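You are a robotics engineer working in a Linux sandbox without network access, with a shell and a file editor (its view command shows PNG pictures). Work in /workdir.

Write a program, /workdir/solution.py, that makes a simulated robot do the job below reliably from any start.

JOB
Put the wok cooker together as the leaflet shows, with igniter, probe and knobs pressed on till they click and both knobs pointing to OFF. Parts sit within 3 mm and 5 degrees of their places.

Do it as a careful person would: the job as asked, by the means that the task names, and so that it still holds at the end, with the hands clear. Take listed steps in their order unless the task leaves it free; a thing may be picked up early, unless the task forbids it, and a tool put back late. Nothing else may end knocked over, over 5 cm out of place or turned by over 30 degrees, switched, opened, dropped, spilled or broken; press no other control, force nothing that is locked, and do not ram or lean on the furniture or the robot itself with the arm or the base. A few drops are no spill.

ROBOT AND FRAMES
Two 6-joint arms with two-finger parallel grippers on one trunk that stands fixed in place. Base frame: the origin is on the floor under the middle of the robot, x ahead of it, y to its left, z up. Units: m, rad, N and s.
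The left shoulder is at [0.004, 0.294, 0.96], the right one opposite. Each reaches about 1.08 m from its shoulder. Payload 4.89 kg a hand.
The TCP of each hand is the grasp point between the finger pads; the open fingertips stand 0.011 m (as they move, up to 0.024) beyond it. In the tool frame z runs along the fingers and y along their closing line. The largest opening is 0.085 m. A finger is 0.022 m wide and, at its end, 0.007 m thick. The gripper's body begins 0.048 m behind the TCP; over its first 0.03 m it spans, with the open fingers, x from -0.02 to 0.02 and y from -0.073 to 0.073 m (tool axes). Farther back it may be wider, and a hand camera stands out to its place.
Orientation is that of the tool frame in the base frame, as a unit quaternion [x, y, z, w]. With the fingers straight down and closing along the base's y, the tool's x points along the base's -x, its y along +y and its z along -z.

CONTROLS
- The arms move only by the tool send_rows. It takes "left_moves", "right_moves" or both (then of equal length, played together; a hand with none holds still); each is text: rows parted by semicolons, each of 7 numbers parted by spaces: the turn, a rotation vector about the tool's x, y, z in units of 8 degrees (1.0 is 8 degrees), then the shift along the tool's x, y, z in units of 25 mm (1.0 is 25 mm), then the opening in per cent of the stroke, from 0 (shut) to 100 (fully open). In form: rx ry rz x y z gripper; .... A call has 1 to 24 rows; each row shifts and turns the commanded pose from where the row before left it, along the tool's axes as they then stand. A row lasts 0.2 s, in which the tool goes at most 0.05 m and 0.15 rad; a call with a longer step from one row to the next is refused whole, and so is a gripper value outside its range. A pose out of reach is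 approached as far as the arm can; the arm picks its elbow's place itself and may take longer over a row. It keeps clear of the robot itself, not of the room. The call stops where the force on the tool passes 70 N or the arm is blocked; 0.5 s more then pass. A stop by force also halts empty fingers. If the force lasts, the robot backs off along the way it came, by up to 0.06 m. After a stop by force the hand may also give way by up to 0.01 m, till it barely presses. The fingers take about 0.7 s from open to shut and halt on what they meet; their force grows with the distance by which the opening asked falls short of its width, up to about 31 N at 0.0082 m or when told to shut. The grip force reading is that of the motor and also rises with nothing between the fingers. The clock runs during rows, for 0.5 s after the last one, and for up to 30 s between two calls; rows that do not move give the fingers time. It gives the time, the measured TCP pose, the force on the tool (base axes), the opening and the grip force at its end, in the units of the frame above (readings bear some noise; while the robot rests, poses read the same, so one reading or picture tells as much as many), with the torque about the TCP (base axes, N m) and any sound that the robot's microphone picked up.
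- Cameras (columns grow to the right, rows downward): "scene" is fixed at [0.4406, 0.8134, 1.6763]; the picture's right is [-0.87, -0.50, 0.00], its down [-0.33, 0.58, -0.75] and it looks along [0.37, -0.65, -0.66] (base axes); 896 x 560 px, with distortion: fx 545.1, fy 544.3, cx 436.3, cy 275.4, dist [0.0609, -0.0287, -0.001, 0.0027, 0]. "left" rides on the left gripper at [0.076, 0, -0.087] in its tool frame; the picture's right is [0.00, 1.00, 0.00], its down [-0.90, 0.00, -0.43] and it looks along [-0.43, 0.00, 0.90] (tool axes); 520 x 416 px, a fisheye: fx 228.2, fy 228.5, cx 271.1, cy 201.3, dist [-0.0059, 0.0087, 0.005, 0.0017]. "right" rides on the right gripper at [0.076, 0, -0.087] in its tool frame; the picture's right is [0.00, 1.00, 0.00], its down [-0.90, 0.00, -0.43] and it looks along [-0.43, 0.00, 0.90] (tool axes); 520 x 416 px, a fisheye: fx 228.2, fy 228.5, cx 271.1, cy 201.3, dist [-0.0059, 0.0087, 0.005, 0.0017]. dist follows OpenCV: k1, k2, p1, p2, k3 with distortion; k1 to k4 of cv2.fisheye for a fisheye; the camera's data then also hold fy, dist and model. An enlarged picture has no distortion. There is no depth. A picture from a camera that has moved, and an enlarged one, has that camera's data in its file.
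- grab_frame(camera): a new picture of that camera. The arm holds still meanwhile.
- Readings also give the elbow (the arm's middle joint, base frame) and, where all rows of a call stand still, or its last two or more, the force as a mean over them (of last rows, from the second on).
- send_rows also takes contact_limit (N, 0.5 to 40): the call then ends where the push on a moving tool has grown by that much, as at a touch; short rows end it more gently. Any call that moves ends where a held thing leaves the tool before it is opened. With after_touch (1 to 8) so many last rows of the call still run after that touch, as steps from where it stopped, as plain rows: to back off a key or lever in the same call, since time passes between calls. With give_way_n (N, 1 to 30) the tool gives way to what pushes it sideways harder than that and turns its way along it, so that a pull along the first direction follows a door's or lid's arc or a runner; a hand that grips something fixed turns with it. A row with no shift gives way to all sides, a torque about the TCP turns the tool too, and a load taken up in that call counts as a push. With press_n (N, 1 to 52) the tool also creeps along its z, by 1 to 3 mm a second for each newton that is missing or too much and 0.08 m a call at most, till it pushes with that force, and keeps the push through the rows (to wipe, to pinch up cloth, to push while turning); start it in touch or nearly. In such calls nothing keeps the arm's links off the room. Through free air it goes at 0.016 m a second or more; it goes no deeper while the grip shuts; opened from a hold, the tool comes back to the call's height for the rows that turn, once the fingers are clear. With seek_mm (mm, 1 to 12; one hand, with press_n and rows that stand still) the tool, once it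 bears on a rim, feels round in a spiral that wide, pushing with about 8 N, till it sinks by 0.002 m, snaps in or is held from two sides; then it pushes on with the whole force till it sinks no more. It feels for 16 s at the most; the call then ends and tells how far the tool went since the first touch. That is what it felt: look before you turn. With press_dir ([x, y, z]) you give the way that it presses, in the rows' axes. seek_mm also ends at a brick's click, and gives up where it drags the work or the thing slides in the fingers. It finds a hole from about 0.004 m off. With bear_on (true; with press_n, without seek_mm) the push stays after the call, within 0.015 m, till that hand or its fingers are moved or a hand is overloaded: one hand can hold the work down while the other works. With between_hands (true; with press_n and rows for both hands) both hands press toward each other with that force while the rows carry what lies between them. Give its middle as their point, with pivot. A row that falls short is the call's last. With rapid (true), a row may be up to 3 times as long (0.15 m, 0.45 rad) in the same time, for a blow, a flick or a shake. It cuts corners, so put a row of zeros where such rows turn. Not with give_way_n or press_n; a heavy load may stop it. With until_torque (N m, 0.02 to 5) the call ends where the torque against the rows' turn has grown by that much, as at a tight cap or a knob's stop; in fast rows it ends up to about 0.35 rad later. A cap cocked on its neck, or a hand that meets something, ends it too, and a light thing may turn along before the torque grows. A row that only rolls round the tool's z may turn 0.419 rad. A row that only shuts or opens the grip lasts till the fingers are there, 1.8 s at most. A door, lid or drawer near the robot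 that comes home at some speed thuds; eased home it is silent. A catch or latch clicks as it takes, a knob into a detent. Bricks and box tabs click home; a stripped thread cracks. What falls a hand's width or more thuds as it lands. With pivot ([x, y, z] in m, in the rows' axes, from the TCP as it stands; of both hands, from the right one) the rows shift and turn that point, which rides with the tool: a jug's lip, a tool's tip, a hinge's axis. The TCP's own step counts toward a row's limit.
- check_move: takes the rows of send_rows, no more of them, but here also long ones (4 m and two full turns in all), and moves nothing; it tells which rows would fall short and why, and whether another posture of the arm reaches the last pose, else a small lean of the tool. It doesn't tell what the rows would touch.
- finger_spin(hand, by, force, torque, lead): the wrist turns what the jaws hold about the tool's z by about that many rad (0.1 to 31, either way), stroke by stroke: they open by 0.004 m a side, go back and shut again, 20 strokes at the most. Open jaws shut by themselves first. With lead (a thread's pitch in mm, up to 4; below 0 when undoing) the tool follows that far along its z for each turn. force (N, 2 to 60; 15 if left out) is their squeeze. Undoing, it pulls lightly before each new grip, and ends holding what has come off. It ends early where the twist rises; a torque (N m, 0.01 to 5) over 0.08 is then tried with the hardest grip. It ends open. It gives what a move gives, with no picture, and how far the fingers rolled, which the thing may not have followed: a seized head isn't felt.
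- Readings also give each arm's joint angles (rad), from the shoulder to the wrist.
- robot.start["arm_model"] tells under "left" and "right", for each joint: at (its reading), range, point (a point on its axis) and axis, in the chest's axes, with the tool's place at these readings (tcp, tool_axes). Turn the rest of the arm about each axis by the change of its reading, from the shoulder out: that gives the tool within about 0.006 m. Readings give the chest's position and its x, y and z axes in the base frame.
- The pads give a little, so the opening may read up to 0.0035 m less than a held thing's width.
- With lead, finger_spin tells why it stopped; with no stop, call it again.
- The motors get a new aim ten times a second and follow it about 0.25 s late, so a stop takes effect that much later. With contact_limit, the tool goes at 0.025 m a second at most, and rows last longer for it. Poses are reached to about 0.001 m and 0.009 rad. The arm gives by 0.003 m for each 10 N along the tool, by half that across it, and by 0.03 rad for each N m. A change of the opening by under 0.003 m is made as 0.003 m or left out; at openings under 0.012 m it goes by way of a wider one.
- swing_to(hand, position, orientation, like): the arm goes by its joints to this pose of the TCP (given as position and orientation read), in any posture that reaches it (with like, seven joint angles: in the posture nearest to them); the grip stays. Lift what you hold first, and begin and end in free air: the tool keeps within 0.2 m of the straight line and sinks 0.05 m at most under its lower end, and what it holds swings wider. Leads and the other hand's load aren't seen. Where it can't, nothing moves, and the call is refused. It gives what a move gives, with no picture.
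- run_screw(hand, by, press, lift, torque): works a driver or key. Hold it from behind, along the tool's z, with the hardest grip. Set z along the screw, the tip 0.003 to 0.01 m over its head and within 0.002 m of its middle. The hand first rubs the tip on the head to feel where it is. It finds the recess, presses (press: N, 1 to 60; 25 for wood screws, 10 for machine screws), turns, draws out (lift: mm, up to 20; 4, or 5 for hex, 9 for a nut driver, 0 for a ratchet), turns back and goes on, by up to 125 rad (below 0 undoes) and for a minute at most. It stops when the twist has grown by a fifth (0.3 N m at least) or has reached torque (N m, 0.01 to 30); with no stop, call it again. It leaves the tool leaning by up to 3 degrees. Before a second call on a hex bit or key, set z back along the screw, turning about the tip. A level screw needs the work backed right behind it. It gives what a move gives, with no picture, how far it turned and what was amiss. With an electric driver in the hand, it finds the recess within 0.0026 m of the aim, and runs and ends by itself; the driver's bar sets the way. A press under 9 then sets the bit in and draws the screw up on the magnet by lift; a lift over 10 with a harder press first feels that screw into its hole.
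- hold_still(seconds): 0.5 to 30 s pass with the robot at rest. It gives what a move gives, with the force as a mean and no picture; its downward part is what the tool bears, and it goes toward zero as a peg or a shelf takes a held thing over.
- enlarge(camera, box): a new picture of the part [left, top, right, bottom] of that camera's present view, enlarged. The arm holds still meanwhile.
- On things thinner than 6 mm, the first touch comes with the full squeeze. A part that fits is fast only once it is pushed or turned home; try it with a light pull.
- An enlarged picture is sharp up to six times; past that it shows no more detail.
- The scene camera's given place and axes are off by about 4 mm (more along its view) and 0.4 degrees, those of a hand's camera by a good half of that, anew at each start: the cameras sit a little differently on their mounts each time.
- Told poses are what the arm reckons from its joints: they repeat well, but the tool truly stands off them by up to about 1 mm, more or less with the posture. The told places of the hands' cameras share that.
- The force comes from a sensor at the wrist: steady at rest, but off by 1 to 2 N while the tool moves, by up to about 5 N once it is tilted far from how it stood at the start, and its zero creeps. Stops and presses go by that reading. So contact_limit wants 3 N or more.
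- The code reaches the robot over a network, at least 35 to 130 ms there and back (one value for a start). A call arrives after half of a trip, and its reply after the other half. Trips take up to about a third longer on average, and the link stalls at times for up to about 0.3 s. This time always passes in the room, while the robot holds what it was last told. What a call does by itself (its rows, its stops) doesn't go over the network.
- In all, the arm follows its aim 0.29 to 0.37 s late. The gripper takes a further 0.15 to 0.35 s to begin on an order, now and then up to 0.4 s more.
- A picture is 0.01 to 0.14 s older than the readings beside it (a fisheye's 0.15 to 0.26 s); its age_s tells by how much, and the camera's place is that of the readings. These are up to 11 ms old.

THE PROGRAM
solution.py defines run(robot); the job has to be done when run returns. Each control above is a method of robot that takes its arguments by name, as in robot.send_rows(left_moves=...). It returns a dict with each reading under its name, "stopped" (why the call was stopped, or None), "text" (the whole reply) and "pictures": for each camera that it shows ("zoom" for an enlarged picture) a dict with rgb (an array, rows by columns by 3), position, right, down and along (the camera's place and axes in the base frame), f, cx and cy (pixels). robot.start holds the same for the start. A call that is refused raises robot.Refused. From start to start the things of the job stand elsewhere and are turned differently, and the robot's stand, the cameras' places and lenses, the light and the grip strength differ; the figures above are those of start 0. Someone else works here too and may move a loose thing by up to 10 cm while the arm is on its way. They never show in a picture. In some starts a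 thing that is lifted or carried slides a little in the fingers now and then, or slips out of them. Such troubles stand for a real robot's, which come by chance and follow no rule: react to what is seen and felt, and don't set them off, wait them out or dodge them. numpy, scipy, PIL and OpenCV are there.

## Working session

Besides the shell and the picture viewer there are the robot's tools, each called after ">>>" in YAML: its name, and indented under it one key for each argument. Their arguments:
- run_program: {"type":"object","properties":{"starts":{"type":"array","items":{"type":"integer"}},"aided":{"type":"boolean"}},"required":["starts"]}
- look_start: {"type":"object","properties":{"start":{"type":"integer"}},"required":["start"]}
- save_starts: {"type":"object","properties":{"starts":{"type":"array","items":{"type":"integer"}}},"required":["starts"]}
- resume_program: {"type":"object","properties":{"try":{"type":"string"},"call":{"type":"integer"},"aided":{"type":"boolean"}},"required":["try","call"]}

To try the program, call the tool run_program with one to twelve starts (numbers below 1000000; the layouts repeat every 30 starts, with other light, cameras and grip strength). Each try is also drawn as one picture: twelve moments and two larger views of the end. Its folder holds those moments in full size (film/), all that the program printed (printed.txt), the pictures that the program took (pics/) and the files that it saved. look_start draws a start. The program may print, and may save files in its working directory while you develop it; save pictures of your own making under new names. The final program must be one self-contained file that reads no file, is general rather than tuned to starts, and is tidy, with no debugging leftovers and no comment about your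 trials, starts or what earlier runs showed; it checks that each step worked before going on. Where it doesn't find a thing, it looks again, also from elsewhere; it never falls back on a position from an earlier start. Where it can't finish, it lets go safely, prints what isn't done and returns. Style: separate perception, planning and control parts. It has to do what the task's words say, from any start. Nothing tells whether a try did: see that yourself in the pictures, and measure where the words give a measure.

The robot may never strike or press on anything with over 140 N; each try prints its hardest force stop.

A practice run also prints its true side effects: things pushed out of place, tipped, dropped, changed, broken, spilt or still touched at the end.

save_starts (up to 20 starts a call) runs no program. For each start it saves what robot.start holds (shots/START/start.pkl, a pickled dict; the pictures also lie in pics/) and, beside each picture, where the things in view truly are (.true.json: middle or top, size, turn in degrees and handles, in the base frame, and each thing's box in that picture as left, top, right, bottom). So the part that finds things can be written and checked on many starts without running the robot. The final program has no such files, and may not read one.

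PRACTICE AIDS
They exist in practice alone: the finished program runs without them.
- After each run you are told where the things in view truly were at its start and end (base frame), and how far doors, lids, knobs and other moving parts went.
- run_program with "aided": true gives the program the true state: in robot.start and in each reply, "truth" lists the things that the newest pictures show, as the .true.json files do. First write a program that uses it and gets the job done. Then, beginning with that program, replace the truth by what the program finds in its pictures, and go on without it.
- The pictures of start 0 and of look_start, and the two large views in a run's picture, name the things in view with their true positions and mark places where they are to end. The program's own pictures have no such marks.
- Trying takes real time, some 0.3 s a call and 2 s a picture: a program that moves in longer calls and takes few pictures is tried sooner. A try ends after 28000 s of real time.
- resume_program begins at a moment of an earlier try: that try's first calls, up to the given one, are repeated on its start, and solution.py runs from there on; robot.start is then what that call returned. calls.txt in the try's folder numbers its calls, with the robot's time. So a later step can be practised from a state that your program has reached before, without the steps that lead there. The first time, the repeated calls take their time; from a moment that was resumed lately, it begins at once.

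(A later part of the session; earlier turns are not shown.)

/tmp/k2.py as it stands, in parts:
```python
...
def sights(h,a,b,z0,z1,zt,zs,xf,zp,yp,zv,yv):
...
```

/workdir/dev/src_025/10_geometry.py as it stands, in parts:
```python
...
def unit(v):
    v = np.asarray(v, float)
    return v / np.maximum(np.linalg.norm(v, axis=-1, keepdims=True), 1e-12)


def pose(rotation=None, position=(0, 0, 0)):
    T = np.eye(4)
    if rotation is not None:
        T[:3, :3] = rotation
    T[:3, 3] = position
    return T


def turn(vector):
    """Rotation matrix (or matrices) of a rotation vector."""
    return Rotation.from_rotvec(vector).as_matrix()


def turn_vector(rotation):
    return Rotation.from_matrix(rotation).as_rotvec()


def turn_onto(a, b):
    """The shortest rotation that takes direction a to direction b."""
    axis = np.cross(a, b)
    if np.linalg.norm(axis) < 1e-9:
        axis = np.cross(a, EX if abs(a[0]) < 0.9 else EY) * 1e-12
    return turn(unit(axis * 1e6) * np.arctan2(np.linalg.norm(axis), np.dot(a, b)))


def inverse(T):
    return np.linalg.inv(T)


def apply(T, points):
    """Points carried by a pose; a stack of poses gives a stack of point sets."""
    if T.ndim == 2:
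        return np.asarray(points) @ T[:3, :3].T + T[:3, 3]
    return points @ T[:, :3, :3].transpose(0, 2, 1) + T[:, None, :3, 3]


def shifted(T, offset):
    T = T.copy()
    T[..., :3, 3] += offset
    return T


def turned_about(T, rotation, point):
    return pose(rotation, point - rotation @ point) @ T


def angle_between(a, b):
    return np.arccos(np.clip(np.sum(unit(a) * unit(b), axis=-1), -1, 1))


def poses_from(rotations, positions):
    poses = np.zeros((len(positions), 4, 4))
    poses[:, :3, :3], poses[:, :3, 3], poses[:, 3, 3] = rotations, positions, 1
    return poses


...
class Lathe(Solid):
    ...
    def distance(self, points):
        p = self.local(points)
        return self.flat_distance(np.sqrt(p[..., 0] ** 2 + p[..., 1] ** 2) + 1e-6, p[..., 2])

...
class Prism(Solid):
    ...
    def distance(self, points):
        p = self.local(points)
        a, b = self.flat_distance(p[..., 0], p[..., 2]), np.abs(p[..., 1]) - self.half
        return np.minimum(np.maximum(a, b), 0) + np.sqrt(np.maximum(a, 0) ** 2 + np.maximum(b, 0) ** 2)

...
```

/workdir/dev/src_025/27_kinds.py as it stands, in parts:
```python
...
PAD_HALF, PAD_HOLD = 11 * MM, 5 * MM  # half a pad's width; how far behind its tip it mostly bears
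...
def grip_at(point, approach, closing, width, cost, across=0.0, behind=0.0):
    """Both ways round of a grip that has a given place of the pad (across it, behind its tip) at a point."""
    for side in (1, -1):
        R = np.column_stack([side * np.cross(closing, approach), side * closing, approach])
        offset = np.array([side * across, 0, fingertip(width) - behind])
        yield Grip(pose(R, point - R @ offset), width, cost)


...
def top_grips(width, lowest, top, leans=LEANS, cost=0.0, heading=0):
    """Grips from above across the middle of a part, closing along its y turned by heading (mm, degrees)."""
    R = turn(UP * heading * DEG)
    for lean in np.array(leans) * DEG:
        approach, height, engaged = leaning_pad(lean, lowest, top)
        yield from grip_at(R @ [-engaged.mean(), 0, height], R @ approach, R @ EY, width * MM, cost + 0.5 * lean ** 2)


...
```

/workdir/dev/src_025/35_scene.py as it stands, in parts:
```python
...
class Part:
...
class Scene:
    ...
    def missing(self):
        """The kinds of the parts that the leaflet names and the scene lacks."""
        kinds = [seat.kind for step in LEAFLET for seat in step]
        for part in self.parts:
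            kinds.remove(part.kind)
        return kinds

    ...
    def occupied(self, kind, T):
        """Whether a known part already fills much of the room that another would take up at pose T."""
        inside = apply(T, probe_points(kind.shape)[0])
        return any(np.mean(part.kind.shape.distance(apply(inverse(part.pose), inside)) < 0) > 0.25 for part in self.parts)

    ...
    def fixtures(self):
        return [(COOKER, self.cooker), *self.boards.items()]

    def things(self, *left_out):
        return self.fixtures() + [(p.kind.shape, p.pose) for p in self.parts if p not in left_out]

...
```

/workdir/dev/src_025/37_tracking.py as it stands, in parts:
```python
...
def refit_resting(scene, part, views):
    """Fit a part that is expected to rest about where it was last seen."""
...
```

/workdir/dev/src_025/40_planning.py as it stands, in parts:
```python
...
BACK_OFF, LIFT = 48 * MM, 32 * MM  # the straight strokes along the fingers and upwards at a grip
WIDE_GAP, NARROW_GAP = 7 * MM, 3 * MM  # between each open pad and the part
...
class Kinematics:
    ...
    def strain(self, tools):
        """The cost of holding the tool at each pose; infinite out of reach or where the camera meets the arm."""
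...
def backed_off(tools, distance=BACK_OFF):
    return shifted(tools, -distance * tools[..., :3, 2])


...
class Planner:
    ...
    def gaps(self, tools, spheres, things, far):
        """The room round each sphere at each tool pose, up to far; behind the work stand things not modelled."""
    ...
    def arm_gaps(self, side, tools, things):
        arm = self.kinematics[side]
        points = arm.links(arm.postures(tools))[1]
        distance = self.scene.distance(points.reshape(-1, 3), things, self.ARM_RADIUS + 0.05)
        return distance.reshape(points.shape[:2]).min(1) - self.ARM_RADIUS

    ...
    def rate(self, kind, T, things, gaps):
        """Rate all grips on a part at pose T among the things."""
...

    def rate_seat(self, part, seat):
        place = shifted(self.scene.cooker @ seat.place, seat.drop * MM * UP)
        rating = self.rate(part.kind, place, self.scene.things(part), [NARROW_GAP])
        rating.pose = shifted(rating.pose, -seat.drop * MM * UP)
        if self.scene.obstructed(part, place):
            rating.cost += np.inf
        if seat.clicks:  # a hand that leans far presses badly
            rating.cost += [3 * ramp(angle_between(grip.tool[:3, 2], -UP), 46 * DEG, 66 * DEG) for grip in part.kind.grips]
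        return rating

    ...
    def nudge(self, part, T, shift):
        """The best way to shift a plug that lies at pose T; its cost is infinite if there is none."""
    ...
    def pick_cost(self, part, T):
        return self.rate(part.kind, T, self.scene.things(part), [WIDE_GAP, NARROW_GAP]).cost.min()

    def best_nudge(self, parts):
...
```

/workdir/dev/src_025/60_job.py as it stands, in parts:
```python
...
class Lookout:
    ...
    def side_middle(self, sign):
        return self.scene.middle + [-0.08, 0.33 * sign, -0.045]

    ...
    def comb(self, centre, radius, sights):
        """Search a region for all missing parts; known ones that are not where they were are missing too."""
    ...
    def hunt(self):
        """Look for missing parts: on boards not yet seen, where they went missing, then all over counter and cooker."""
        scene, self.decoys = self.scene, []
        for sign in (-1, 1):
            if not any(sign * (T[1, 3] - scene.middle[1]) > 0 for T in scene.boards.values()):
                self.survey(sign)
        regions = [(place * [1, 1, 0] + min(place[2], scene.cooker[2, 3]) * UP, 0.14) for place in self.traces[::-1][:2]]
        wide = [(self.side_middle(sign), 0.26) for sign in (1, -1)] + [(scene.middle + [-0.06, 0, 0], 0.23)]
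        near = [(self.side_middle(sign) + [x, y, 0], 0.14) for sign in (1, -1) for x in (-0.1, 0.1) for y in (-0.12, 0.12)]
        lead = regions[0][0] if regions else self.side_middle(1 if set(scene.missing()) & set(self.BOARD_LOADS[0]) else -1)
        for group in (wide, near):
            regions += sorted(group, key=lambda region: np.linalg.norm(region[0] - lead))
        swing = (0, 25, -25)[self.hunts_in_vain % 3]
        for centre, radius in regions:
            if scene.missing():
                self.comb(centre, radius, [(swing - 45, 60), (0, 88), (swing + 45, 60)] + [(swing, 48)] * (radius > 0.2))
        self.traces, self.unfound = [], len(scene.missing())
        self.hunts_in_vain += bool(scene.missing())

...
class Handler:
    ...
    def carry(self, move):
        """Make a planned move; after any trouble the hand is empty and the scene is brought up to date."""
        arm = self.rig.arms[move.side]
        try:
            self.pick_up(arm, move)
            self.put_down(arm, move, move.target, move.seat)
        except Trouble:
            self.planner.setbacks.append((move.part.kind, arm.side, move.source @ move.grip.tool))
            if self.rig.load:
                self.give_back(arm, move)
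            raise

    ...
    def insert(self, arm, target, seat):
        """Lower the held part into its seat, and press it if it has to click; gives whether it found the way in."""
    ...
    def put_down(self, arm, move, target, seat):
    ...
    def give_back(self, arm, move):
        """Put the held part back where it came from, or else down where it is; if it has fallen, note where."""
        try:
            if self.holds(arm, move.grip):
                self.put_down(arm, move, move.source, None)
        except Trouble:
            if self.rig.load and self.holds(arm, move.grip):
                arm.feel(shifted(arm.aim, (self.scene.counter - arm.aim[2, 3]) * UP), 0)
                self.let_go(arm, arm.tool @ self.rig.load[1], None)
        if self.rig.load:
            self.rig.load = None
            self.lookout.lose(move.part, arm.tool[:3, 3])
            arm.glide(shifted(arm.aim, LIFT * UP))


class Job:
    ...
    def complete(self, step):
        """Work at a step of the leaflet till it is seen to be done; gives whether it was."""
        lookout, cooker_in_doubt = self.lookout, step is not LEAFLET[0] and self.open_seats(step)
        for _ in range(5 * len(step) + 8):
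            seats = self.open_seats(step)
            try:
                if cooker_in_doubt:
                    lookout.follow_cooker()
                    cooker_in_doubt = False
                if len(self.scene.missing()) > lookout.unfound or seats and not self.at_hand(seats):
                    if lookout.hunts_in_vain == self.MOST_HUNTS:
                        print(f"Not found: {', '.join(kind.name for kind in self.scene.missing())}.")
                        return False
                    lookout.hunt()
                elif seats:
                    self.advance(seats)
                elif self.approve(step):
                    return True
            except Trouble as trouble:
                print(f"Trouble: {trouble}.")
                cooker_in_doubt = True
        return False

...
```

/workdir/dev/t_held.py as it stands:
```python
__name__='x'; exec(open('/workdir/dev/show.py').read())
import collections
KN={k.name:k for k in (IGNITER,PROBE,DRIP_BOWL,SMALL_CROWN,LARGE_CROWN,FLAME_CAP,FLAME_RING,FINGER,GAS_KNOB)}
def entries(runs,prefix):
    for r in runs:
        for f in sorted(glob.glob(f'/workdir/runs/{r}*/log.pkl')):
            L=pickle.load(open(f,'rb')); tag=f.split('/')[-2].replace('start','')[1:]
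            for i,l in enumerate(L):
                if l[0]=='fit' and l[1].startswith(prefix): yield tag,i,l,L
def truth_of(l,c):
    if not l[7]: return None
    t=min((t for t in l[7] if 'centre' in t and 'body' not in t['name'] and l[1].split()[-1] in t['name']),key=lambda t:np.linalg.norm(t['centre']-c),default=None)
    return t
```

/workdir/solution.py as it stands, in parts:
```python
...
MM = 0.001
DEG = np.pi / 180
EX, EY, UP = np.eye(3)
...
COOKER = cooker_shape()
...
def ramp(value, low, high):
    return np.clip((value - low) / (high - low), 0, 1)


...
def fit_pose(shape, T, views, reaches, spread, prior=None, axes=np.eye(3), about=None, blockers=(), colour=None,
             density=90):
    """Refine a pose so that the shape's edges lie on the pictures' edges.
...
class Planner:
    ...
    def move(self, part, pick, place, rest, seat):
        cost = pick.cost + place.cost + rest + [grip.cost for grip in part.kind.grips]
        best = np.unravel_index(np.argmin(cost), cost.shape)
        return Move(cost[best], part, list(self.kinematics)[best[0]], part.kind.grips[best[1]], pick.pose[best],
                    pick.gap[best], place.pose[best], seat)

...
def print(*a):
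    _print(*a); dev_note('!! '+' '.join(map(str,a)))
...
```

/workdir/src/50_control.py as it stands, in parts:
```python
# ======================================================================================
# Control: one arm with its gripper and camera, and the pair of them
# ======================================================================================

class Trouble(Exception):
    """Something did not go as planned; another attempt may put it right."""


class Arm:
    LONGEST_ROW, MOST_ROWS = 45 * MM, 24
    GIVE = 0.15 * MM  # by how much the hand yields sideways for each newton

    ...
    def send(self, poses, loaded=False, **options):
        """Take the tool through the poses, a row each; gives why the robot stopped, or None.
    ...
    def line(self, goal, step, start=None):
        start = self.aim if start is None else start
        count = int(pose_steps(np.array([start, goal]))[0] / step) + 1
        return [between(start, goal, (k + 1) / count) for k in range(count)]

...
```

```bash
cd /workdir; python3 - <<'E'
import re
def sub(path, a, b, n=1):
    s=open(path).read(); assert s.count(a)==n,(path,a,s.count(a)); open(path,'w').write(s.replace(a,b))
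sub('src/50_control.py','''    """Something did not go as planned; another attempt may put it right."""

''','''    """Something did not go as planned; another attempt may put it right."""


FAULTS = (Trouble, ArithmeticError, LookupError, ValueError, cv2.error)  # a fit or plan that breaks down counts too

''')
sub('src/60_job.py','''            self.put_down(arm, move, move.target, move.seat)
        except Trouble:''','''            self.put_down(arm, move, move.target, move.seat)
        except FAULTS:''')
sub('src/60_job.py','''                self.put_down(arm, move, move.source, None)
        except Trouble:''','''                self.put_down(arm, move, move.source, None)
        except FAULTS:''')
sub('src/60_job.py','except Trouble as trouble:','except FAULTS as trouble:',2)
E
python3 dev/build.py final; awk 'length>120{print FILENAME":"FNR": "length": "$0}' src/*.py | grep -v '#DEV'; python3 -m pyflakes solution.py 2>&1 | head; python3 -m pycodestyle --max-line-length=120 solution.py 2>&1 | head; cat dev/hooks.py
```

```text
built 2495
src/10_geometry.py:74: 121:     return pose(turn(share * turn_vector(B[:3, :3] @ A[:3, :3].T)) @ A[:3, :3], A[:3, 3] + share * (B[:3, 3] - A[:3, 3]))
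src/27_kinds.py:57: 125:         yield from grip_at(np.array([-5.3 * MM, 0, along]), approach, EY, 14 * MM, 0.3, PAD_HALF if slant > 0 else -PAD_HALF)
src/27_kinds.py:64: 123:     """On the blade, above the foot or along the arm; lying on its back, by the arm's end; on its side, across the post."""
src/27_kinds.py:65: 124:     for (x, z, behind), leans, cost in (((4, 46, 12), np.arange(-75, 76, 12.5), 0), ((32, 53, 7), (25, 37.5, 50, 62.5), 1)):
src/27_kinds.py:98: 132:     yield from (*top_grips(13.7, 9.5, 23.8), *top_grips(13.7, 14, 23.8, cost=0.6), *top_grips(35.4, 11, 23.8, cost=0.5, heading=90))
src/35_scene.py:73: 121:             levels = levels * (not over.all()) + [self.cooker[2, 3] + z * MM for z in (0, 7, 17, 32)[:2 + 2 * on_burner]]
src/35_scene.py:86: 126:         beneath = apply(part.pose, 10 * MM * UP) - 10 * MM * UP + np.outer([-6, 6], unit(np.cross(part.pose[:3, 2], UP))) * MM
src/35_scene.py:91: 122:         return COOKER.solids[0].distance(apply(inverse(self.cooker), points * [1, 1, 0] + (self.counter + 0.03) * UP)) < 0
src/35_scene.py:98: 122:         skin = apply(np.array([shifted(place, height * UP) for height in (0, 0.015, 0.03)]), part.kind.shape.skin(4 * MM))
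src/35_scene.py:105: 122:         return any(np.mean(part.kind.shape.distance(apply(inverse(part.pose), inside)) < 0) > 0.25 for part in self.parts)
src/35_scene.py:228: 122:         cells = cells[np.linalg.norm(self.low + cells * self.CELL - apply(T, shape.middle), axis=1) < shape.radius + 0.01]
src/35_scene.py:305: 139:     return turned_about(T, turn_onto(axis, unit(axis * [1, 1, 0]) if lying else np.copysign(1, axis[2]) * UP), apply(T, kind.shape.middle))
src/37_tracking.py:149: 121:         return fit_pose(shape, T, views, np.array([3, 2, 1.2, 0.8]) * MM, (2 * MM, 0.06), blockers=blockers, density=160)
src/40_planning.py:87: 133:     for lean, pitch in itertools.product(np.array([0, 20, -20, 34, -34, 41, -41, 48, -48, 56, -56]) * DEG, (0, 20 * DEG, -20 * DEG)):
src/40_planning.py:175: 127:             postures = np.vstack([np.linspace(first, raised[0], 8), np.linspace(*raised, 60), np.linspace(raised[1], last, 8)])
src/40_planning.py:178: 121:             room = np.minimum.reduce([self.gaps(tools, spheres, things, 0.03).min(1), self.arm_gaps(side, tools, things),
src/40_planning.py:209: 123:         """A tool pose above goal, and some way aside of it if there is room, so that the load leaves its place in view."""
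src/40_planning.py:215: 125:         cost = self.kinematics[side].strain(tools) - 100 * np.minimum(self.gaps(tools, spheres, things, 0.012).min(1), 0.012)
src/40_planning.py:275: 123:             rating.cost += [3 * ramp(angle_between(grip.tool[:3, 2], -UP), 46 * DEG, 66 * DEG) for grip in part.kind.grips]
src/40_planning.py:300: 128:             outline = np.vstack([outline * (1 + 0.012 / np.linalg.norm(outline, axis=1, keepdims=True)), outline / 2, [(0, 0)]])
src/40_planning.py:302: 125:             borne = self.scene.distance(points - 3 * MM * UP, self.scene.fixtures()).reshape(len(spots), -1).max(1) < -2 * MM
src/40_planning.py:319: 122:         picks = {part: self.rate(part.kind, part.pose, self.scene.things(part), [WIDE_GAP, NARROW_GAP]) for part in parts}
src/40_planning.py:320: 121:         places = {part: {seat: self.rate_seat(part, seat) for seat in seats if seat.kind is part.kind} for part in parts}
src/40_planning.py:369: 123:         return borne and min(rooms) > min(rooms[0], 0) - 0.7 * MM and (shift[0] > 0 or end[0] > self.scene.front - 10 * MM)
src/40_planning.py:385: 125:             offsets = [share * stroke - back * tools[:, :3, 2] for share in (0, 0.3, 0.6, 1) for back in (0, 0.02, BACK_OFF)]
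src/50_control.py:96: 122:         return self.send(self.line(near, 5 * MM) + self.line(goal, 1.5 * MM, near), True, contact_limit=force) is not None
src/50_control.py:99: 124:         """Push down in steps, easing any sideways load, till a click, the force (over the unloaded reading) or a height."""
src/60_job.py:27: 122:         fit = fit_pose(COOKER, scene.cooker, views, np.array([6, 3, 2, 1]) * MM, (0.02, (0.002, 0.002, 0.1)), density=200)
src/60_job.py:69: 123:         """Find a part anew from close by; gives whether one of its kind is there. If not, it is dropped from the scene."""
src/60_job.py:80: 121:             found = [Part(part.kind, fit.pose)] if fit.contour > 0.55 and not scene.occupied(part.kind, fit.pose) else []
src/60_job.py:103: 121:             if np.abs(part.middle - centre)[:2].max() < 0.8 * radius and refit_resting(scene, part, views).contour < 0.2:
src/60_job.py:117: 121:         regions = [(place * [1, 1, 0] + min(place[2], scene.cooker[2, 3]) * UP, 0.14) for place in self.traces[::-1][:2]]
src/60_job.py:119: 123:         near = [(self.side_middle(sign) + [x, y, 0], 0.14) for sign in (1, -1) for x in (-0.1, 0.1) for y in (-0.12, 0.12)]
src/60_job.py:120: 123:         lead = regions[0][0] if regions else self.side_middle(1 if set(scene.missing()) & set(self.BOARD_LOADS[0]) else -1)
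src/60_job.py:126: 121:                 self.comb(centre, radius, [(swing - 45, 60), (0, 88), (swing + 45, 60)] + [(swing, 48)] * (radius > 0.2))
src/60_job.py:150: 121:             if fit.contour < 0.25 or distance > (4 if part.seat.clicks else 2.6) * MM or angle > 4.3 * DEG or not marked:
src/60_job.py:199: 124:         arm.send(arm.line(shifted(backed_off(arm.aim, 8 * MM), -2 * MM * unit(nudge.stroke) * (not nudge.rolls)), 1.5 * MM))
src/60_job.py:203: 121:         if any(other.kind is part.kind and np.linalg.norm(other.middle - before) < 4 * MM for other in self.scene.parts):
src/60_job.py:357: 125:         """Make one carry towards filling the seats. A part in an awkward place comes first; of seats alike, the farthest."""
python3.13: No module named pyflakes
python3.13: No module named pycodestyle
# ---- development hooks
import pickle, time, traceback, os
LOG=[]; TXT=open('log.txt','w'); STATE=dict(clock=0.0,truth=None,n=0)
np.set_printoptions(linewidth=200,suppress=True)
def dev_note(s):
    TXT.write(f"[{STATE['clock']:.0f}] {s}\n"); TXT.flush()
def dev_reply(arm,reply,options,n,miss):
    STATE['clock']=reply['clock']
    extra={k:v for k,v in reply.items() if not k.startswith(('left_','right_','chest','stopped')) and 'joints allow' not in k and 'first touch' not in k and k not in('text','pictures','clock','truth')}
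    stop=reply['stopped'] or ''
    if 'changed by as much' in stop: stop='touch'
    if 'it sank and bears' in stop: stop='sank'
    if options.get('contact_limit',4)>4 or 'seek_mm' in options or stop or miss>0.003 or extra:
        dev_note(f"   {arm.side[0]} n{n} {'seek' if 'seek_mm' in options else options.get('contact_limit','')} miss {miss*1000:.1f} F{arm.force.round(0)} w{arm.width*1000:.1f} {stop} {extra or ''}")
    LOG.append(('reply',reply['clock'],reply['text']))
def dev_truth(reply):
    STATE['truth']=reply.get('truth')
def _pack(v):
    return dict(jpg=cv2.imencode('.png',v.rgb[...,::-1])[1].tobytes(),f=v.f,cx=v.centre[0],cy=v.centre[1],camera=v.camera,hand=v.hand,distance=v.distance)
_packed={}
def _views(views):
    for v in views:
        if not hasattr(v,'pk'): v.pk=_pack(v)
    return [v.pk for v in views]
def _shape_name(shape):
    return [k for k,v in globals().items() if v is shape][0]
def _kind_name(kind):
    return [k for k,v in globals().items() if v is kind][0]
def _scene():
    sc=STATE['job'].scene
    seats=[s for step in LEAFLET for s in step]
    return dict(cooker=sc.cooker.copy(),counter=sc.counter,boards=[(BOARDS.index(b),T.copy()) for b,T in sc.boards.items()],parts=[(_kind_name(p.kind),p.pose.copy(),seats.index(p.seat) if p.seat else None) for p in sc.parts])
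def dev_fit(name,shape,fit,views,was=None):
    s=f"#{len(LOG)} {name}: c{fit.contour:.2f} s{fit.support:.2f} n{fit.count}"
    if was is not None: s+=f" mv{((apply(fit.pose,shape.middle)-apply(was,shape.middle))*1000).round(1)} tn{np.degrees(turn_vector(fit.pose[:3,:3]@was[:3,:3].T)).round(1)}"
    if STATE['truth']:
        c=apply(fit.pose,shape.middle); key='body' if shape is COOKER else name.split()[-1]
        if shape is COOKER: c=apply(fit.pose,np.array([-0.0168,0,-0.017]))
        t=min((t for t in STATE['truth'] if 'centre' in t and key in t['name']),key=lambda t:np.linalg.norm(t['centre']-c),default=None)
        if t: s+=f" | {((t['centre']-c)*1000).round(1)} t{t['tilt']}"
    dev_note(s); LOG.append(('fit',name,_shape_name(shape),fit.pose,was,_views(views),_scene(),STATE['truth']))
def dev_found(name,found,views,scene):
    dev_note(f"#{len(LOG)} {name}: "+' | '.join(f"{p.kind.name.split()[-1]} {p.merit:.2f} {p.middle.round(3)} t{np.degrees(np.arccos(min(1,p.pose[2,2]))):.0f}" for p in found))
    LOG.append(('found',name,_views(views),_scene()))
def dev_move(m):
    a,b=m.source@m.grip.tool,m.target@m.grip.tool
    dev_note(f"== {m.part.kind.name}{'' if m.seat else ' >>'} {m.side} cost {m.cost:.1f} tilt {np.degrees(np.arccos(min(1,-a[2,2]))):.0f}/{np.degrees(np.arccos(min(1,-b[2,2]))):.0f} gap {m.gap*1000:.0f} grip {m.part.kind.grips.index(m.grip) if False else [g is m.grip for g in m.part.kind.grips].index(True)}")
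_print=print
def print(*a):
    _print(*a); dev_note('!! '+' '.join(map(str,a)))
def dev_run(robot,Job):
    t0=time.time()
    try:
        STATE['job']=job=Job(robot); job.run()
    except Exception:
        print(traceback.format_exc())
    pickle.dump(LOG,open('log.pkl','wb'))
    _print(f"clock {STATE['clock']:.0f} real {time.time()-t0:.0f} cpu {time.process_time():.0f}")
```

```bash
cd /workdir; cat dev/t_plan2.py; echo ------; cat dev/mock.py; ls dev/scenes | head -40
```

```text
exec(open('/workdir/dev/t_held.py').read())
import os; exec(open('/workdir/dev/truth.py').read())
def scene_of(s):
    sc=unscene(pickle.load(open(f'/workdir/dev/scenes/{s}.pkl','rb'))) if os.path.exists(f'/workdir/dev/scenes/{s}.pkl') else truth_scene(s)[0]; return sc,Planner(sc,{k:Kinematics(k,[0,0,.96]) for k in('left','right')})
if 'plan2' in sys.argv[0]:
  for s in [int(a) for a in sys.argv[1:]] or sorted(int(f.split('/')[-1][:-4]) for f in glob.glob('/workdir/dev/scenes/*.pkl')):
    sc,pl=scene_of(s); out=[]; t0=time.time()
    for step in LEAFLET:
        for _ in range(14):
            seats=sorted([x for x in step if not any(p.seat is x for p in sc.parts)],key=lambda x:-(sc.cooker@x.place)[0,3])
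            if not seats: break
            parts=[p for p in sc.loose() if any(p.kind is x.kind for x in seats)]
            if not parts: out.append('unseen '+seats[0].kind.name); break
            m=seats[0].kind is FINGER and pl.best_move(parts,seats[:1]) or pl.best_move(parts,seats)
            n=pl.best_nudge(parts)
            if n: out.append(f'NUDGE({n.part.kind.name[-5:]} {(n.shift*1000).round()} c{n.cost:.1f} w{n.opening*1000:.0f} tilt{np.degrees(np.arccos(-n.tool[2,2])):.0f})'); n.part.pose=shifted(n.part.pose,n.shift); continue
            if m is None:
                out.append('!!NONE '+','.join(f'{p.kind.name[-6:]} t{np.degrees(np.arccos(p.pose[2,2])):.0f} pick{pl.rate(p.kind,p.pose,sc.things(p),[WIDE_GAP,NARROW_GAP]).cost.min():.1f}' for p in parts))
                for p in parts: x=[x for x in seats if x.kind is p.kind][0]; seats.remove(x); p.seat=x; p.pose=sc.cooker@x.place
                break
            if m.cost>2.5 or not m.seat: out.append(f"{m.part.kind.name.split()[-1][:4]}{'' if m.seat else '>'} {m.cost:.1f}")
            m.part.pose,m.part.seat=m.target,m.seat
    print(s,' | '.join(out),f'{time.time()-t0:.0f}s',flush=True)
------
"""smoke test of the job code with a kinematic robot and blank pictures replaced by survey pictures"""
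import os; os.chdir('/tmp')
exec(open('/workdir/solution.py').read())
import pickle
st=pickle.load(open('/workdir/shots/0/start.pkl','rb'))
class Robot:
    class Refused(Exception): pass
    start=st
    def __init__(s):
        s.T={k:pose(Rotation.from_quat(st[k+'_orientation']).as_matrix(),st[k+'_position']) for k in('left','right')}; s.w={'left':STROKE,'right':STROKE}; s.t=0
        s.m={k:inverse(s.T[k])@camera_pose(st['pictures'][k]) for k in s.T}
    def reply(s):
        r=dict(clock=s.t,stopped=None,text='')
        for k in s.T: r.update({k+'_position':s.T[k][:3,3].copy(),k+'_orientation':Rotation.from_matrix(s.T[k][:3,:3]).as_quat(),k+'_opening':s.w[k],k+'_force':[0,0,0],k+'_ft_torque':[0,0,0]})
        return r
    def send_rows(s,left_moves=None,right_moves=None,**kw):
        k='left' if left_moves else 'right'; rows=(left_moves or right_moves).split(';'); assert len(rows)<=24
        for r in rows:
            v=np.array(r.split(),float); assert np.linalg.norm(v[:3])*8*DEG<=.15 and np.linalg.norm(v[3:6])<=2 and 0<=v[6]<=100,v
            s.T[k]=s.T[k]@pose(turn(v[:3]*8*DEG),v[3:6]*.025); s.w[k]=v[6]*STROKE/100 or STATE.get('w',0); s.t+=.2
        s.t+=.6; r=s.reply(); r['stopped']='changed by as much' if kw.get('contact_limit')==5 else None; r['heard']='snap' if kw.get('contact_limit',0)>20 else ''; return r
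    def hold_still(s,seconds): s.t+=seconds+.6; return s.reply()
    def enlarge(s,camera,box):
        C=s.T[camera]@s.m[camera]; f=228*520/(box[2]-box[0]); assert box[2]>box[0] and box[3]>box[1],box
        return dict(pictures=dict(zoom=dict(rgb=np.random.randint(90,110,(520,520,3),np.uint8),f=f,cx=260-((box[0]+box[2])/2-271)*f/228,cy=260-((box[1]+box[3])/2-201)*f/228,position=C[:3,3],right=C[:3,0],down=C[:3,1],along=C[:3,2])))
import glob,json,sys
exec(open('/workdir/dev/truth.py').read())
S=int(sys.argv[1]) if len(sys.argv)>1 else 1
sc,tr=truth_scene(S)
if os.path.exists(f'/workdir/dev/scenes/{S}.pkl'):
    d=pickle.load(open(f'/workdir/dev/scenes/{S}.pkl','rb')); sc=Scene(shifted(d['cooker'],UP*(d['counter']+COOKER_HEIGHT-d['cooker'][2,3]))); sc.boards={BOARDS[i]:T for i,T in d['boards']}; sc.parts=[Part(globals()[k],T) for k,T,s in d['parts']]
calibrate_mount=lambda p,m:m
find_cooker=lambda v,h:Fit(sc.cooker,1,1,1)
spigot_shows=lambda T,views: False
_fp=fit_pose
def fit_pose(shape,T,*a,**k):
    if np.random.rand()<.05: _fp(shape,T,*a,**k)
    return Fit(k.get('prior',T) if k.get('prior') is not None else T,.9,.9,50)
find_board=lambda scene,views,low,high:(BOARDS[int(low[1]<sc.middle[1])],Fit(sc.boards[BOARDS[int(low[1]<sc.middle[1])]],1,1,1))
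def _find(self,wanted,*a,**k):
    if self.hints: self.scene.parts.append(self.hints[0]); return [self.hints[0]]
    out=[]; wanted=list(wanted)
    for p in sc.parts:
        if p.kind in wanted and not any(p is q for q in self.scene.parts) and np.all(p.middle[:2]>self.low[:2]) and np.all(p.middle[:2]<self.high[:2]):
            wanted.remove(p.kind); p.merit=1.5; out.append(p); self.scene.parts.append(p)
    return out
Search.find=_find
_dm=dev_move
def dev_move(m): STATE['w']=m.grip.width; _dm(m)
spot_match=lambda *a:[1]
_pr=Arm.press
def _press(self,*a):
    _pr(self,*a); self.clicked=True
Arm.press=_press
run(Robot())
1.pkl
10.pkl
11.pkl
13.pkl
14.pkl
17.pkl
19.pkl
20.pkl
25.pkl
27.pkl
4.pkl
5.pkl
6.pkl
7.pkl
```

```bash
cd /workdir; cp -r src dev/src_026pre; python3 - <<'E'
def sub(path, a, b, n=1):
    path='src/'+path
    s=open(path).read(); assert s.count(a)==n,(path,a,s.count(a)); open(path,'w').write(s.replace(a,b))
G='10_geometry.py'
sub(G,'''    return pose(turn(share * turn_vector(B[:3, :3] @ A[:3, :3].T)) @ A[:3, :3], A[:3, 3] + share * (B[:3, 3] - A[:3, 3]))
''','''    rotation = turn(share * turn_vector(B[:3, :3] @ A[:3, :3].T)) @ A[:3, :3]
    return pose(rotation, A[:3, 3] + share * (B[:3, 3] - A[:3, 3]))
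''')
K='27_kinds.py'
sub(K,'''        yield from grip_at(np.array([-5.3 * MM, 0, along]), approach, EY, 14 * MM, 0.3, PAD_HALF if slant > 0 else -PAD_HALF)
''','''        across = PAD_HALF if slant > 0 else -PAD_HALF
        yield from grip_at(np.array([-5.3 * MM, 0, along]), approach, EY, 14 * MM, 0.3, across)
''')
sub(K,'''    """On the blade, above the foot or along the arm; lying on its back, by the arm's end; on its side, across the post."""
    for (x, z, behind), leans, cost in (((4, 46, 12), np.arange(-75, 76, 12.5), 0), ((32, 53, 7), (25, 37.5, 50, 62.5), 1)):
''','''    """On the blade, above the foot or along the arm; on its back, by the arm's end; on its side, across the post."""
    for (x, z, behind), leans, cost in (((4, 46, 12), np.arange(-75, 76, 12.5), 0),
                                        ((32, 53, 7), (25, 37.5, 50, 62.5), 1)):
''')
sub(K,'''    yield from (*top_grips(13.7, 9.5, 23.8), *top_grips(13.7, 14, 23.8, cost=0.6), *top_grips(35.4, 11, 23.8, cost=0.5, heading=90))
''','''    yield from top_grips(13.7, 9.5, 23.8)
    yield from top_grips(13.7, 14, 23.8, cost=0.6)
    yield from top_grips(35.4, 11, 23.8, cost=0.5, heading=90)
''')
open('src/'+K,'a').write('\n\n')
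S='35_scene.py'
sub(S,'''            levels = levels * (not over.all()) + [self.cooker[2, 3] + z * MM for z in (0, 7, 17, 32)[:2 + 2 * on_burner]]
''','''            steps = (0, 7, 17, 32) if on_burner else (0, 7)
            levels = ([] if over.all() else levels) + [self.cooker[2, 3] + z * MM for z in steps]
''')
sub(S,'''        beneath = apply(part.pose, 10 * MM * UP) - 10 * MM * UP + np.outer([-6, 6], unit(np.cross(part.pose[:3, 2], UP))) * MM
''','''        aside = unit(np.cross(part.pose[:3, 2], UP))
        beneath = apply(part.pose, 10 * MM * UP) - 10 * MM * UP + np.outer([-6, 6], aside) * MM
''')
sub(S,'''        return COOKER.solids[0].distance(apply(inverse(self.cooker), points * [1, 1, 0] + (self.counter + 0.03) * UP)) < 0
''','''        lowered = points * [1, 1, 0] + (self.counter + 0.03) * UP
        return COOKER.solids[0].distance(apply(inverse(self.cooker), lowered)) < 0
''')
sub(S,'''        skin = apply(np.array([shifted(place, height * UP) for height in (0, 0.015, 0.03)]), part.kind.shape.skin(4 * MM))
        return any(other.kind.shape.distance(apply(inverse(other.pose), skin.reshape(-1, 3))).min() < 2 * MM
''','''        way = np.array([shifted(place, height * UP) for height in (0, 0.015, 0.03)])
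        skin = apply(way, part.kind.shape.skin(4 * MM)).reshape(-1, 3)
        return any(other.kind.shape.distance(apply(inverse(other.pose), skin)).min() < 2 * MM
''')
sub(S,'''        return any(np.mean(part.kind.shape.distance(apply(inverse(part.pose), inside)) < 0) > 0.25 for part in self.parts)
''','''        return any(np.mean(part.kind.shape.distance(apply(inverse(part.pose), inside)) < 0) > 0.25
                   for part in self.parts)
''')
sub(S,'''        cells = cells[np.linalg.norm(self.low + cells * self.CELL - apply(T, shape.middle), axis=1) < shape.radius + 0.01]
''','''        distances = np.linalg.norm(self.low + cells * self.CELL - apply(T, shape.middle), axis=1)
        cells = cells[distances < shape.radius + 0.01]
''')
sub(S,'''    return turned_about(T, turn_onto(axis, unit(axis * [1, 1, 0]) if lying else np.copysign(1, axis[2]) * UP), apply(T, kind.shape.middle))
''','''    goal = unit(axis * [1, 1, 0]) if lying else np.copysign(1, axis[2]) * UP
    return turned_about(T, turn_onto(axis, goal), apply(T, kind.shape.middle))
''')
T='37_tracking.py'
s=open('src/'+T).read()
open('src/'+T,'w').write('''# ======================================================================================
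# Perception: following things that are already known
# ======================================================================================

'''+s)
sub(T,'''        return fit_pose(shape, T, views, np.array([3, 2, 1.2, 0.8]) * MM, (2 * MM, 0.06), blockers=blockers, density=160)
''','''        return fit_pose(shape, T, views, np.array([3, 2, 1.2, 0.8]) * MM, (2 * MM, 0.06), blockers=blockers,
                        density=160)
''')
P='40_planning.py'
sub(P,'''    for lean, pitch in itertools.product(np.array([0, 20, -20, 34, -34, 41, -41, 48, -48, 56, -56]) * DEG, (0, 20 * DEG, -20 * DEG)):
''','''    leans, pitches = np.array([0, 20, -20, 34, -34, 41, -41, 48, -48, 56, -56]) * DEG, np.array([0, 20, -20]) * DEG
    for lean, pitch in itertools.product(leans, pitches):
''')
sub(P,'''            postures = np.vstack([np.linspace(first, raised[0], 8), np.linspace(*raised, 60), np.linspace(raised[1], last, 8)])
''','''            postures = np.vstack([np.linspace(first, raised[0], 8), np.linspace(*raised, 60),
                                  np.linspace(raised[1], last, 8)])
''')
sub(P,'''            room = np.minimum.reduce([self.gaps(tools, spheres, things, 0.03).min(1), self.arm_gaps(side, tools, things),
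''','''            room = np.minimum.reduce([self.gaps(tools, spheres, things, 0.03).min(1),
                                      self.arm_gaps(side, tools, things),
''')
sub(P,'''"""A tool pose above goal, and some way aside of it if there is room, so that the load leaves its place in view."""''',
'''"""A tool pose above goal, and aside of it if there is room, so that the load leaves its place in view."""''')
sub(P,'''        cost = self.kinematics[side].strain(tools) - 100 * np.minimum(self.gaps(tools, spheres, things, 0.012).min(1), 0.012)
''','''        room = np.minimum(self.gaps(tools, spheres, things, 0.012).min(1), 0.012)
        cost = self.kinematics[side].strain(tools) - 100 * room
''')
sub(P,'''            rating.cost += [3 * ramp(angle_between(grip.tool[:3, 2], -UP), 46 * DEG, 66 * DEG) for grip in part.kind.grips]
''','''            leans = np.array([angle_between(grip.tool[:3, 2], -UP) for grip in part.kind.grips])
            rating.cost += 3 * ramp(leans, 46 * DEG, 66 * DEG)
''')
sub(P,'''            outline = np.vstack([outline * (1 + 0.012 / np.linalg.norm(outline, axis=1, keepdims=True)), outline / 2, [(0, 0)]])
            points = (spots[:, None] + np.insert(outline, 2, 0, axis=1)).reshape(-1, 3)
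            borne = self.scene.distance(points - 3 * MM * UP, self.scene.fixtures()).reshape(len(spots), -1).max(1) < -2 * MM
            free = self.scene.distance(points + 8 * MM * UP, things).reshape(len(spots), -1).min(1) > 7 * MM
            places = poses_from(R, spots[borne & free] - foot)
''','''            footprint = np.vstack([outline + 0.012 * unit(outline), outline / 2, [(0, 0)]])
            points = (spots[:, None] + np.insert(footprint, 2, 0, axis=1)).reshape(-1, 3)
            beneath = self.scene.distance(points - 3 * MM * UP, self.scene.fixtures()).reshape(len(spots), -1)
            around = self.scene.distance(points + 8 * MM * UP, things).reshape(len(spots), -1)
            places = poses_from(R, spots[(beneath.max(1) < -2 * MM) & (around.min(1) > 7 * MM)] - foot)
''')
sub(P,'''        picks = {part: self.rate(part.kind, part.pose, self.scene.things(part), [WIDE_GAP, NARROW_GAP]) for part in parts}
        places = {part: {seat: self.rate_seat(part, seat) for seat in seats if seat.kind is part.kind} for part in parts}
''','''        picks = {part: self.rate_pick(part, part.pose) for part in parts}
        places = {part: {seat: self.rate_seat(part, seat) for seat in seats if seat.kind is part.kind}
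                  for part in parts}
''')
sub(P,'''    def rate_seat(self, part, seat):
''','''    def rate_pick(self, part, T):
        return self.rate(part.kind, T, self.scene.things(part), [WIDE_GAP, NARROW_GAP])

    def rate_seat(self, part, seat):
''')
sub(P,'''        return self.rate(part.kind, T, self.scene.things(part), [WIDE_GAP, NARROW_GAP]).cost.min()
''','''        return self.rate_pick(part, T).cost.min()
''')
sub(P,'''        return borne and min(rooms) > min(rooms[0], 0) - 0.7 * MM and (shift[0] > 0 or end[0] > self.scene.front - 10 * MM)
''','''        free = min(rooms) > min(rooms[0], 0) - 0.7 * MM
        return borne and free and (shift[0] > 0 or end[0] > self.scene.front - 10 * MM)
''')
sub(P,'''            offsets = [share * stroke - back * tools[:, :3, 2] for share in (0, 0.3, 0.6, 1) for back in (0, 0.02, BACK_OFF)]
''','''            offsets = [share * stroke - back * tools[:, :3, 2]
                       for share in (0, 0.3, 0.6, 1) for back in (0, 0.02, BACK_OFF)]
''')
C='50_control.py'
sub(C,'''        return self.send(self.line(near, 5 * MM) + self.line(goal, 1.5 * MM, near), True, contact_limit=force) is not None
''','''        poses = self.line(near, 5 * MM) + self.line(goal, 1.5 * MM, near)
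        return self.send(poses, True, contact_limit=force) is not None
''')
sub(C,'''"""Push down in steps, easing any sideways load, till a click, the force (over the unloaded reading) or a height."""''',
'''"""Push down in steps, easing any sideways load, till a click, a rise in force or the floor height."""''')
J='60_job.py'
sub(J,'''        fit = fit_pose(COOKER, scene.cooker, views, np.array([6, 3, 2, 1]) * MM, (0.02, (0.002, 0.002, 0.1)), density=200)
''','''        fit = fit_pose(COOKER, scene.cooker, views, np.array([6, 3, 2, 1]) * MM, (0.02, (0.002, 0.002, 0.1)),
                       density=200)
''')
sub(J,'''"""Find a part anew from close by; gives whether one of its kind is there. If not, it is dropped from the scene."""''',
'''"""Find a part anew from close by; gives whether one of its kind is there. If not, the scene forgets it."""''')
sub(J,'''            found = [Part(part.kind, fit.pose)] if fit.contour > 0.55 and not scene.occupied(part.kind, fit.pose) else []
            scene.parts += found
''','''            if fit.contour > 0.55 and not scene.occupied(part.kind, fit.pose):
                found = [Part(part.kind, fit.pose)]
                scene.parts += found
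''')
sub(J,'''            if np.abs(part.middle - centre)[:2].max() < 0.8 * radius and refit_resting(scene, part, views).contour < 0.2:
''','''            in_view = np.abs(part.middle - centre)[:2].max() < 0.8 * radius
            if in_view and refit_resting(scene, part, views).contour < 0.2:
''')
sub(J,'''        regions = [(place * [1, 1, 0] + min(place[2], scene.cooker[2, 3]) * UP, 0.14) for place in self.traces[::-1][:2]]
''','''        regions = [(np.append(place[:2], min(place[2], scene.cooker[2, 3])), 0.14) for place in self.traces[::-1][:2]]
''')
sub(J,'''        near = [(self.side_middle(sign) + [x, y, 0], 0.14) for sign in (1, -1) for x in (-0.1, 0.1) for y in (-0.12, 0.12)]
        lead = regions[0][0] if regions else self.side_middle(1 if set(scene.missing()) & set(self.BOARD_LOADS[0]) else -1)
        for group in (wide, near):
            regions += sorted(group, key=lambda region: np.linalg.norm(region[0] - lead))
''','''        near = [(self.side_middle(sign) + [x, y, 0], 0.14)
                for sign in (1, -1) for x in (-0.1, 0.1) for y in (-0.12, 0.12)]
        home_side = 1 if set(scene.missing()) & set(self.BOARD_LOADS[0]) else -1
        likeliest = regions[0][0] if regions else self.side_middle(home_side)
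        for group in (wide, near):
            regions += sorted(group, key=lambda region: np.linalg.norm(region[0] - likeliest))
''')
sub(J,'''        for centre, radius in regions:
            if scene.missing():
                self.comb(centre, radius, [(swing - 45, 60), (0, 88), (swing + 45, 60)] + [(swing, 48)] * (radius > 0.2))
''','''        sights = [(swing - 45, 60), (0, 88), (swing + 45, 60), (swing, 48)]
        for centre, radius in regions:
            if scene.missing():
                self.comb(centre, radius, sights if radius > 0.2 else sights[:3])
''')
sub(J,'''            if fit.contour < 0.25 or distance > (4 if part.seat.clicks else 2.6) * MM or angle > 4.3 * DEG or not marked:
''','''            tolerance = (4 if part.seat.clicks else 2.6) * MM  # a part that has clicked home is held in its place
            if fit.contour < 0.25 or distance > tolerance or angle > 4.3 * DEG or not marked:
''')
sub(J,'''        arm.send(arm.line(shifted(backed_off(arm.aim, 8 * MM), -2 * MM * unit(nudge.stroke) * (not nudge.rolls)), 1.5 * MM))
''','''        relief = 0 if nudge.rolls else -2 * MM * unit(nudge.stroke)
        arm.send(arm.line(shifted(backed_off(arm.aim, 8 * MM), relief), 1.5 * MM))
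''')
sub(J,'''        if any(other.kind is part.kind and np.linalg.norm(other.middle - before) < 4 * MM for other in self.scene.parts):
''','''        alike = [other for other in self.scene.parts if other.kind is part.kind]
        if any(np.linalg.norm(other.middle - before) < 4 * MM for other in alike):
''')
sub(J,'''"""Make one carry towards filling the seats. A part in an awkward place comes first; of seats alike, the farthest."""''',
'''"""Make one move towards filling the seats. Awkward parts come first; of seats alike, the farthest."""''')
E
python3 dev/build.py final; awk 'length>120{print FILENAME":"FNR": "length": "$0}' solution.py; grep -n -B3 '^# ====' solution.py | grep -v '# ====' | head -120
```

```text
built 2535
18-EX, EY, UP = np.eye(3)
19-
20-
22-# Geometry
--
352-        return hit
353-
354-
356-# Models: the gripper, the cooker and its parts (outlines in mm)
--
459-             bar_mark(0, 17.2, 0, 4, 24.1))
460-
461-
463-# Perception: colours
--
519-    return np.maximum(view.likeness(black), on_board * mirrored)
520-
521-
523-# Models: how each kind of part looks, rests, is gripped and is seated
--
682-)
683-
684-
686-# Perception: pictures and edge fitting
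--
914-    return inverse(best.pose) @ told_mount if best.support > 0.6 else None
915-
916-
918-# Perception: the scene and the search for things in it
--
1353-        return found
1354-
1355-
1357-# Perception: following things that are already known
--
1515-    return astray if astray.quality > 1.1 * home.quality + 0.03 else home
1516-
1517-
1519-# Planning: reach, clearance, paths, viewpoints and grips
--
1945-                    if cost < limit:
1946-                        best, limit = nudges[0], cost
1947-        return best
1949-# Control: one arm with its gripper and camera, and the pair of them
--
2116-                if arm.calibrate():
2117-                    views.append(arm.look(point, radius))
2118-        return views
2120-# The job: looking for things, handling them, and going through the leaflet
```

```bash
cd /workdir; printf '\n\n' >> src/40_planning.py; printf '\n\n' >> src/50_control.py
sed -i 's/^# Perception: colours$/# Models: colours, each as a map of how much the pixels of a view have it/' src/25_colours.py
python3 dev/build.py final; python3 - <<'E'
import ast,re,collections
src=open('/workdir/solution.py').read(); t=ast.parse(src)
defs=collections.Counter(); uses=collections.Counter()
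for n in ast.walk(t):
    if isinstance(n,(ast.FunctionDef,ast.ClassDef)): defs[n.name]+=1
    if isinstance(n,ast.Name): (defs if isinstance(n.ctx,ast.Store) else uses)[n.id]+=1
    if isinstance(n,ast.Attribute): (defs if isinstance(n.ctx,ast.Store) else uses)[n.attr]+=1
    if isinstance(n,ast.keyword) and n.arg: pass
print('unused',[d for d in defs if not uses[d]])
for f in ast.walk(t):
    if isinstance(f,ast.FunctionDef):
        loads={n.id for n in ast.walk(f) if isinstance(n,ast.Name) and isinstance(n.ctx,ast.Load)}
        st={n.id for n in ast.walk(f) if isinstance(n,ast.Name) and isinstance(n.ctx,ast.Store)}|{a.arg for a in f.args.args}
        u=st-loads-{'_','self'}
        if u: print(f.name,u)
print(re.findall(r'.*dev_.*|.*open\(.*|.*truth.*',src))
print(len(re.findall(r'\n\n\n\n',src)))
E
python3 dev/build.py; time python3 dev/mock.py 1; tail -5 /tmp/log.txt
```

```text
built 2539
unused ['host', '_']
limbs {'eye', 'step'}
[]
0
built 2622
The cooker is assembled.
clock 409 real 9 cpu 10
[405] #265 check support finger: c0.90 s0.90 n0 mv[0. 0. 0.] tn[0. 0. 0.]
[405] #266 check support finger: c0.90 s0.90 n0 mv[0. 0. 0.] tn[0. 0. 0.]
[405] #267 check support finger: c0.90 s0.90 n0 mv[0. 0. 0.] tn[0. 0. 0.]
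[409]    l n16  miss 0.0 F[0 0 0] w85.3  {'heard': ''}
[409] !! The cooker is assembled.
real	0m11.078s
user	0m9.712s
sys	0m0.371s
```

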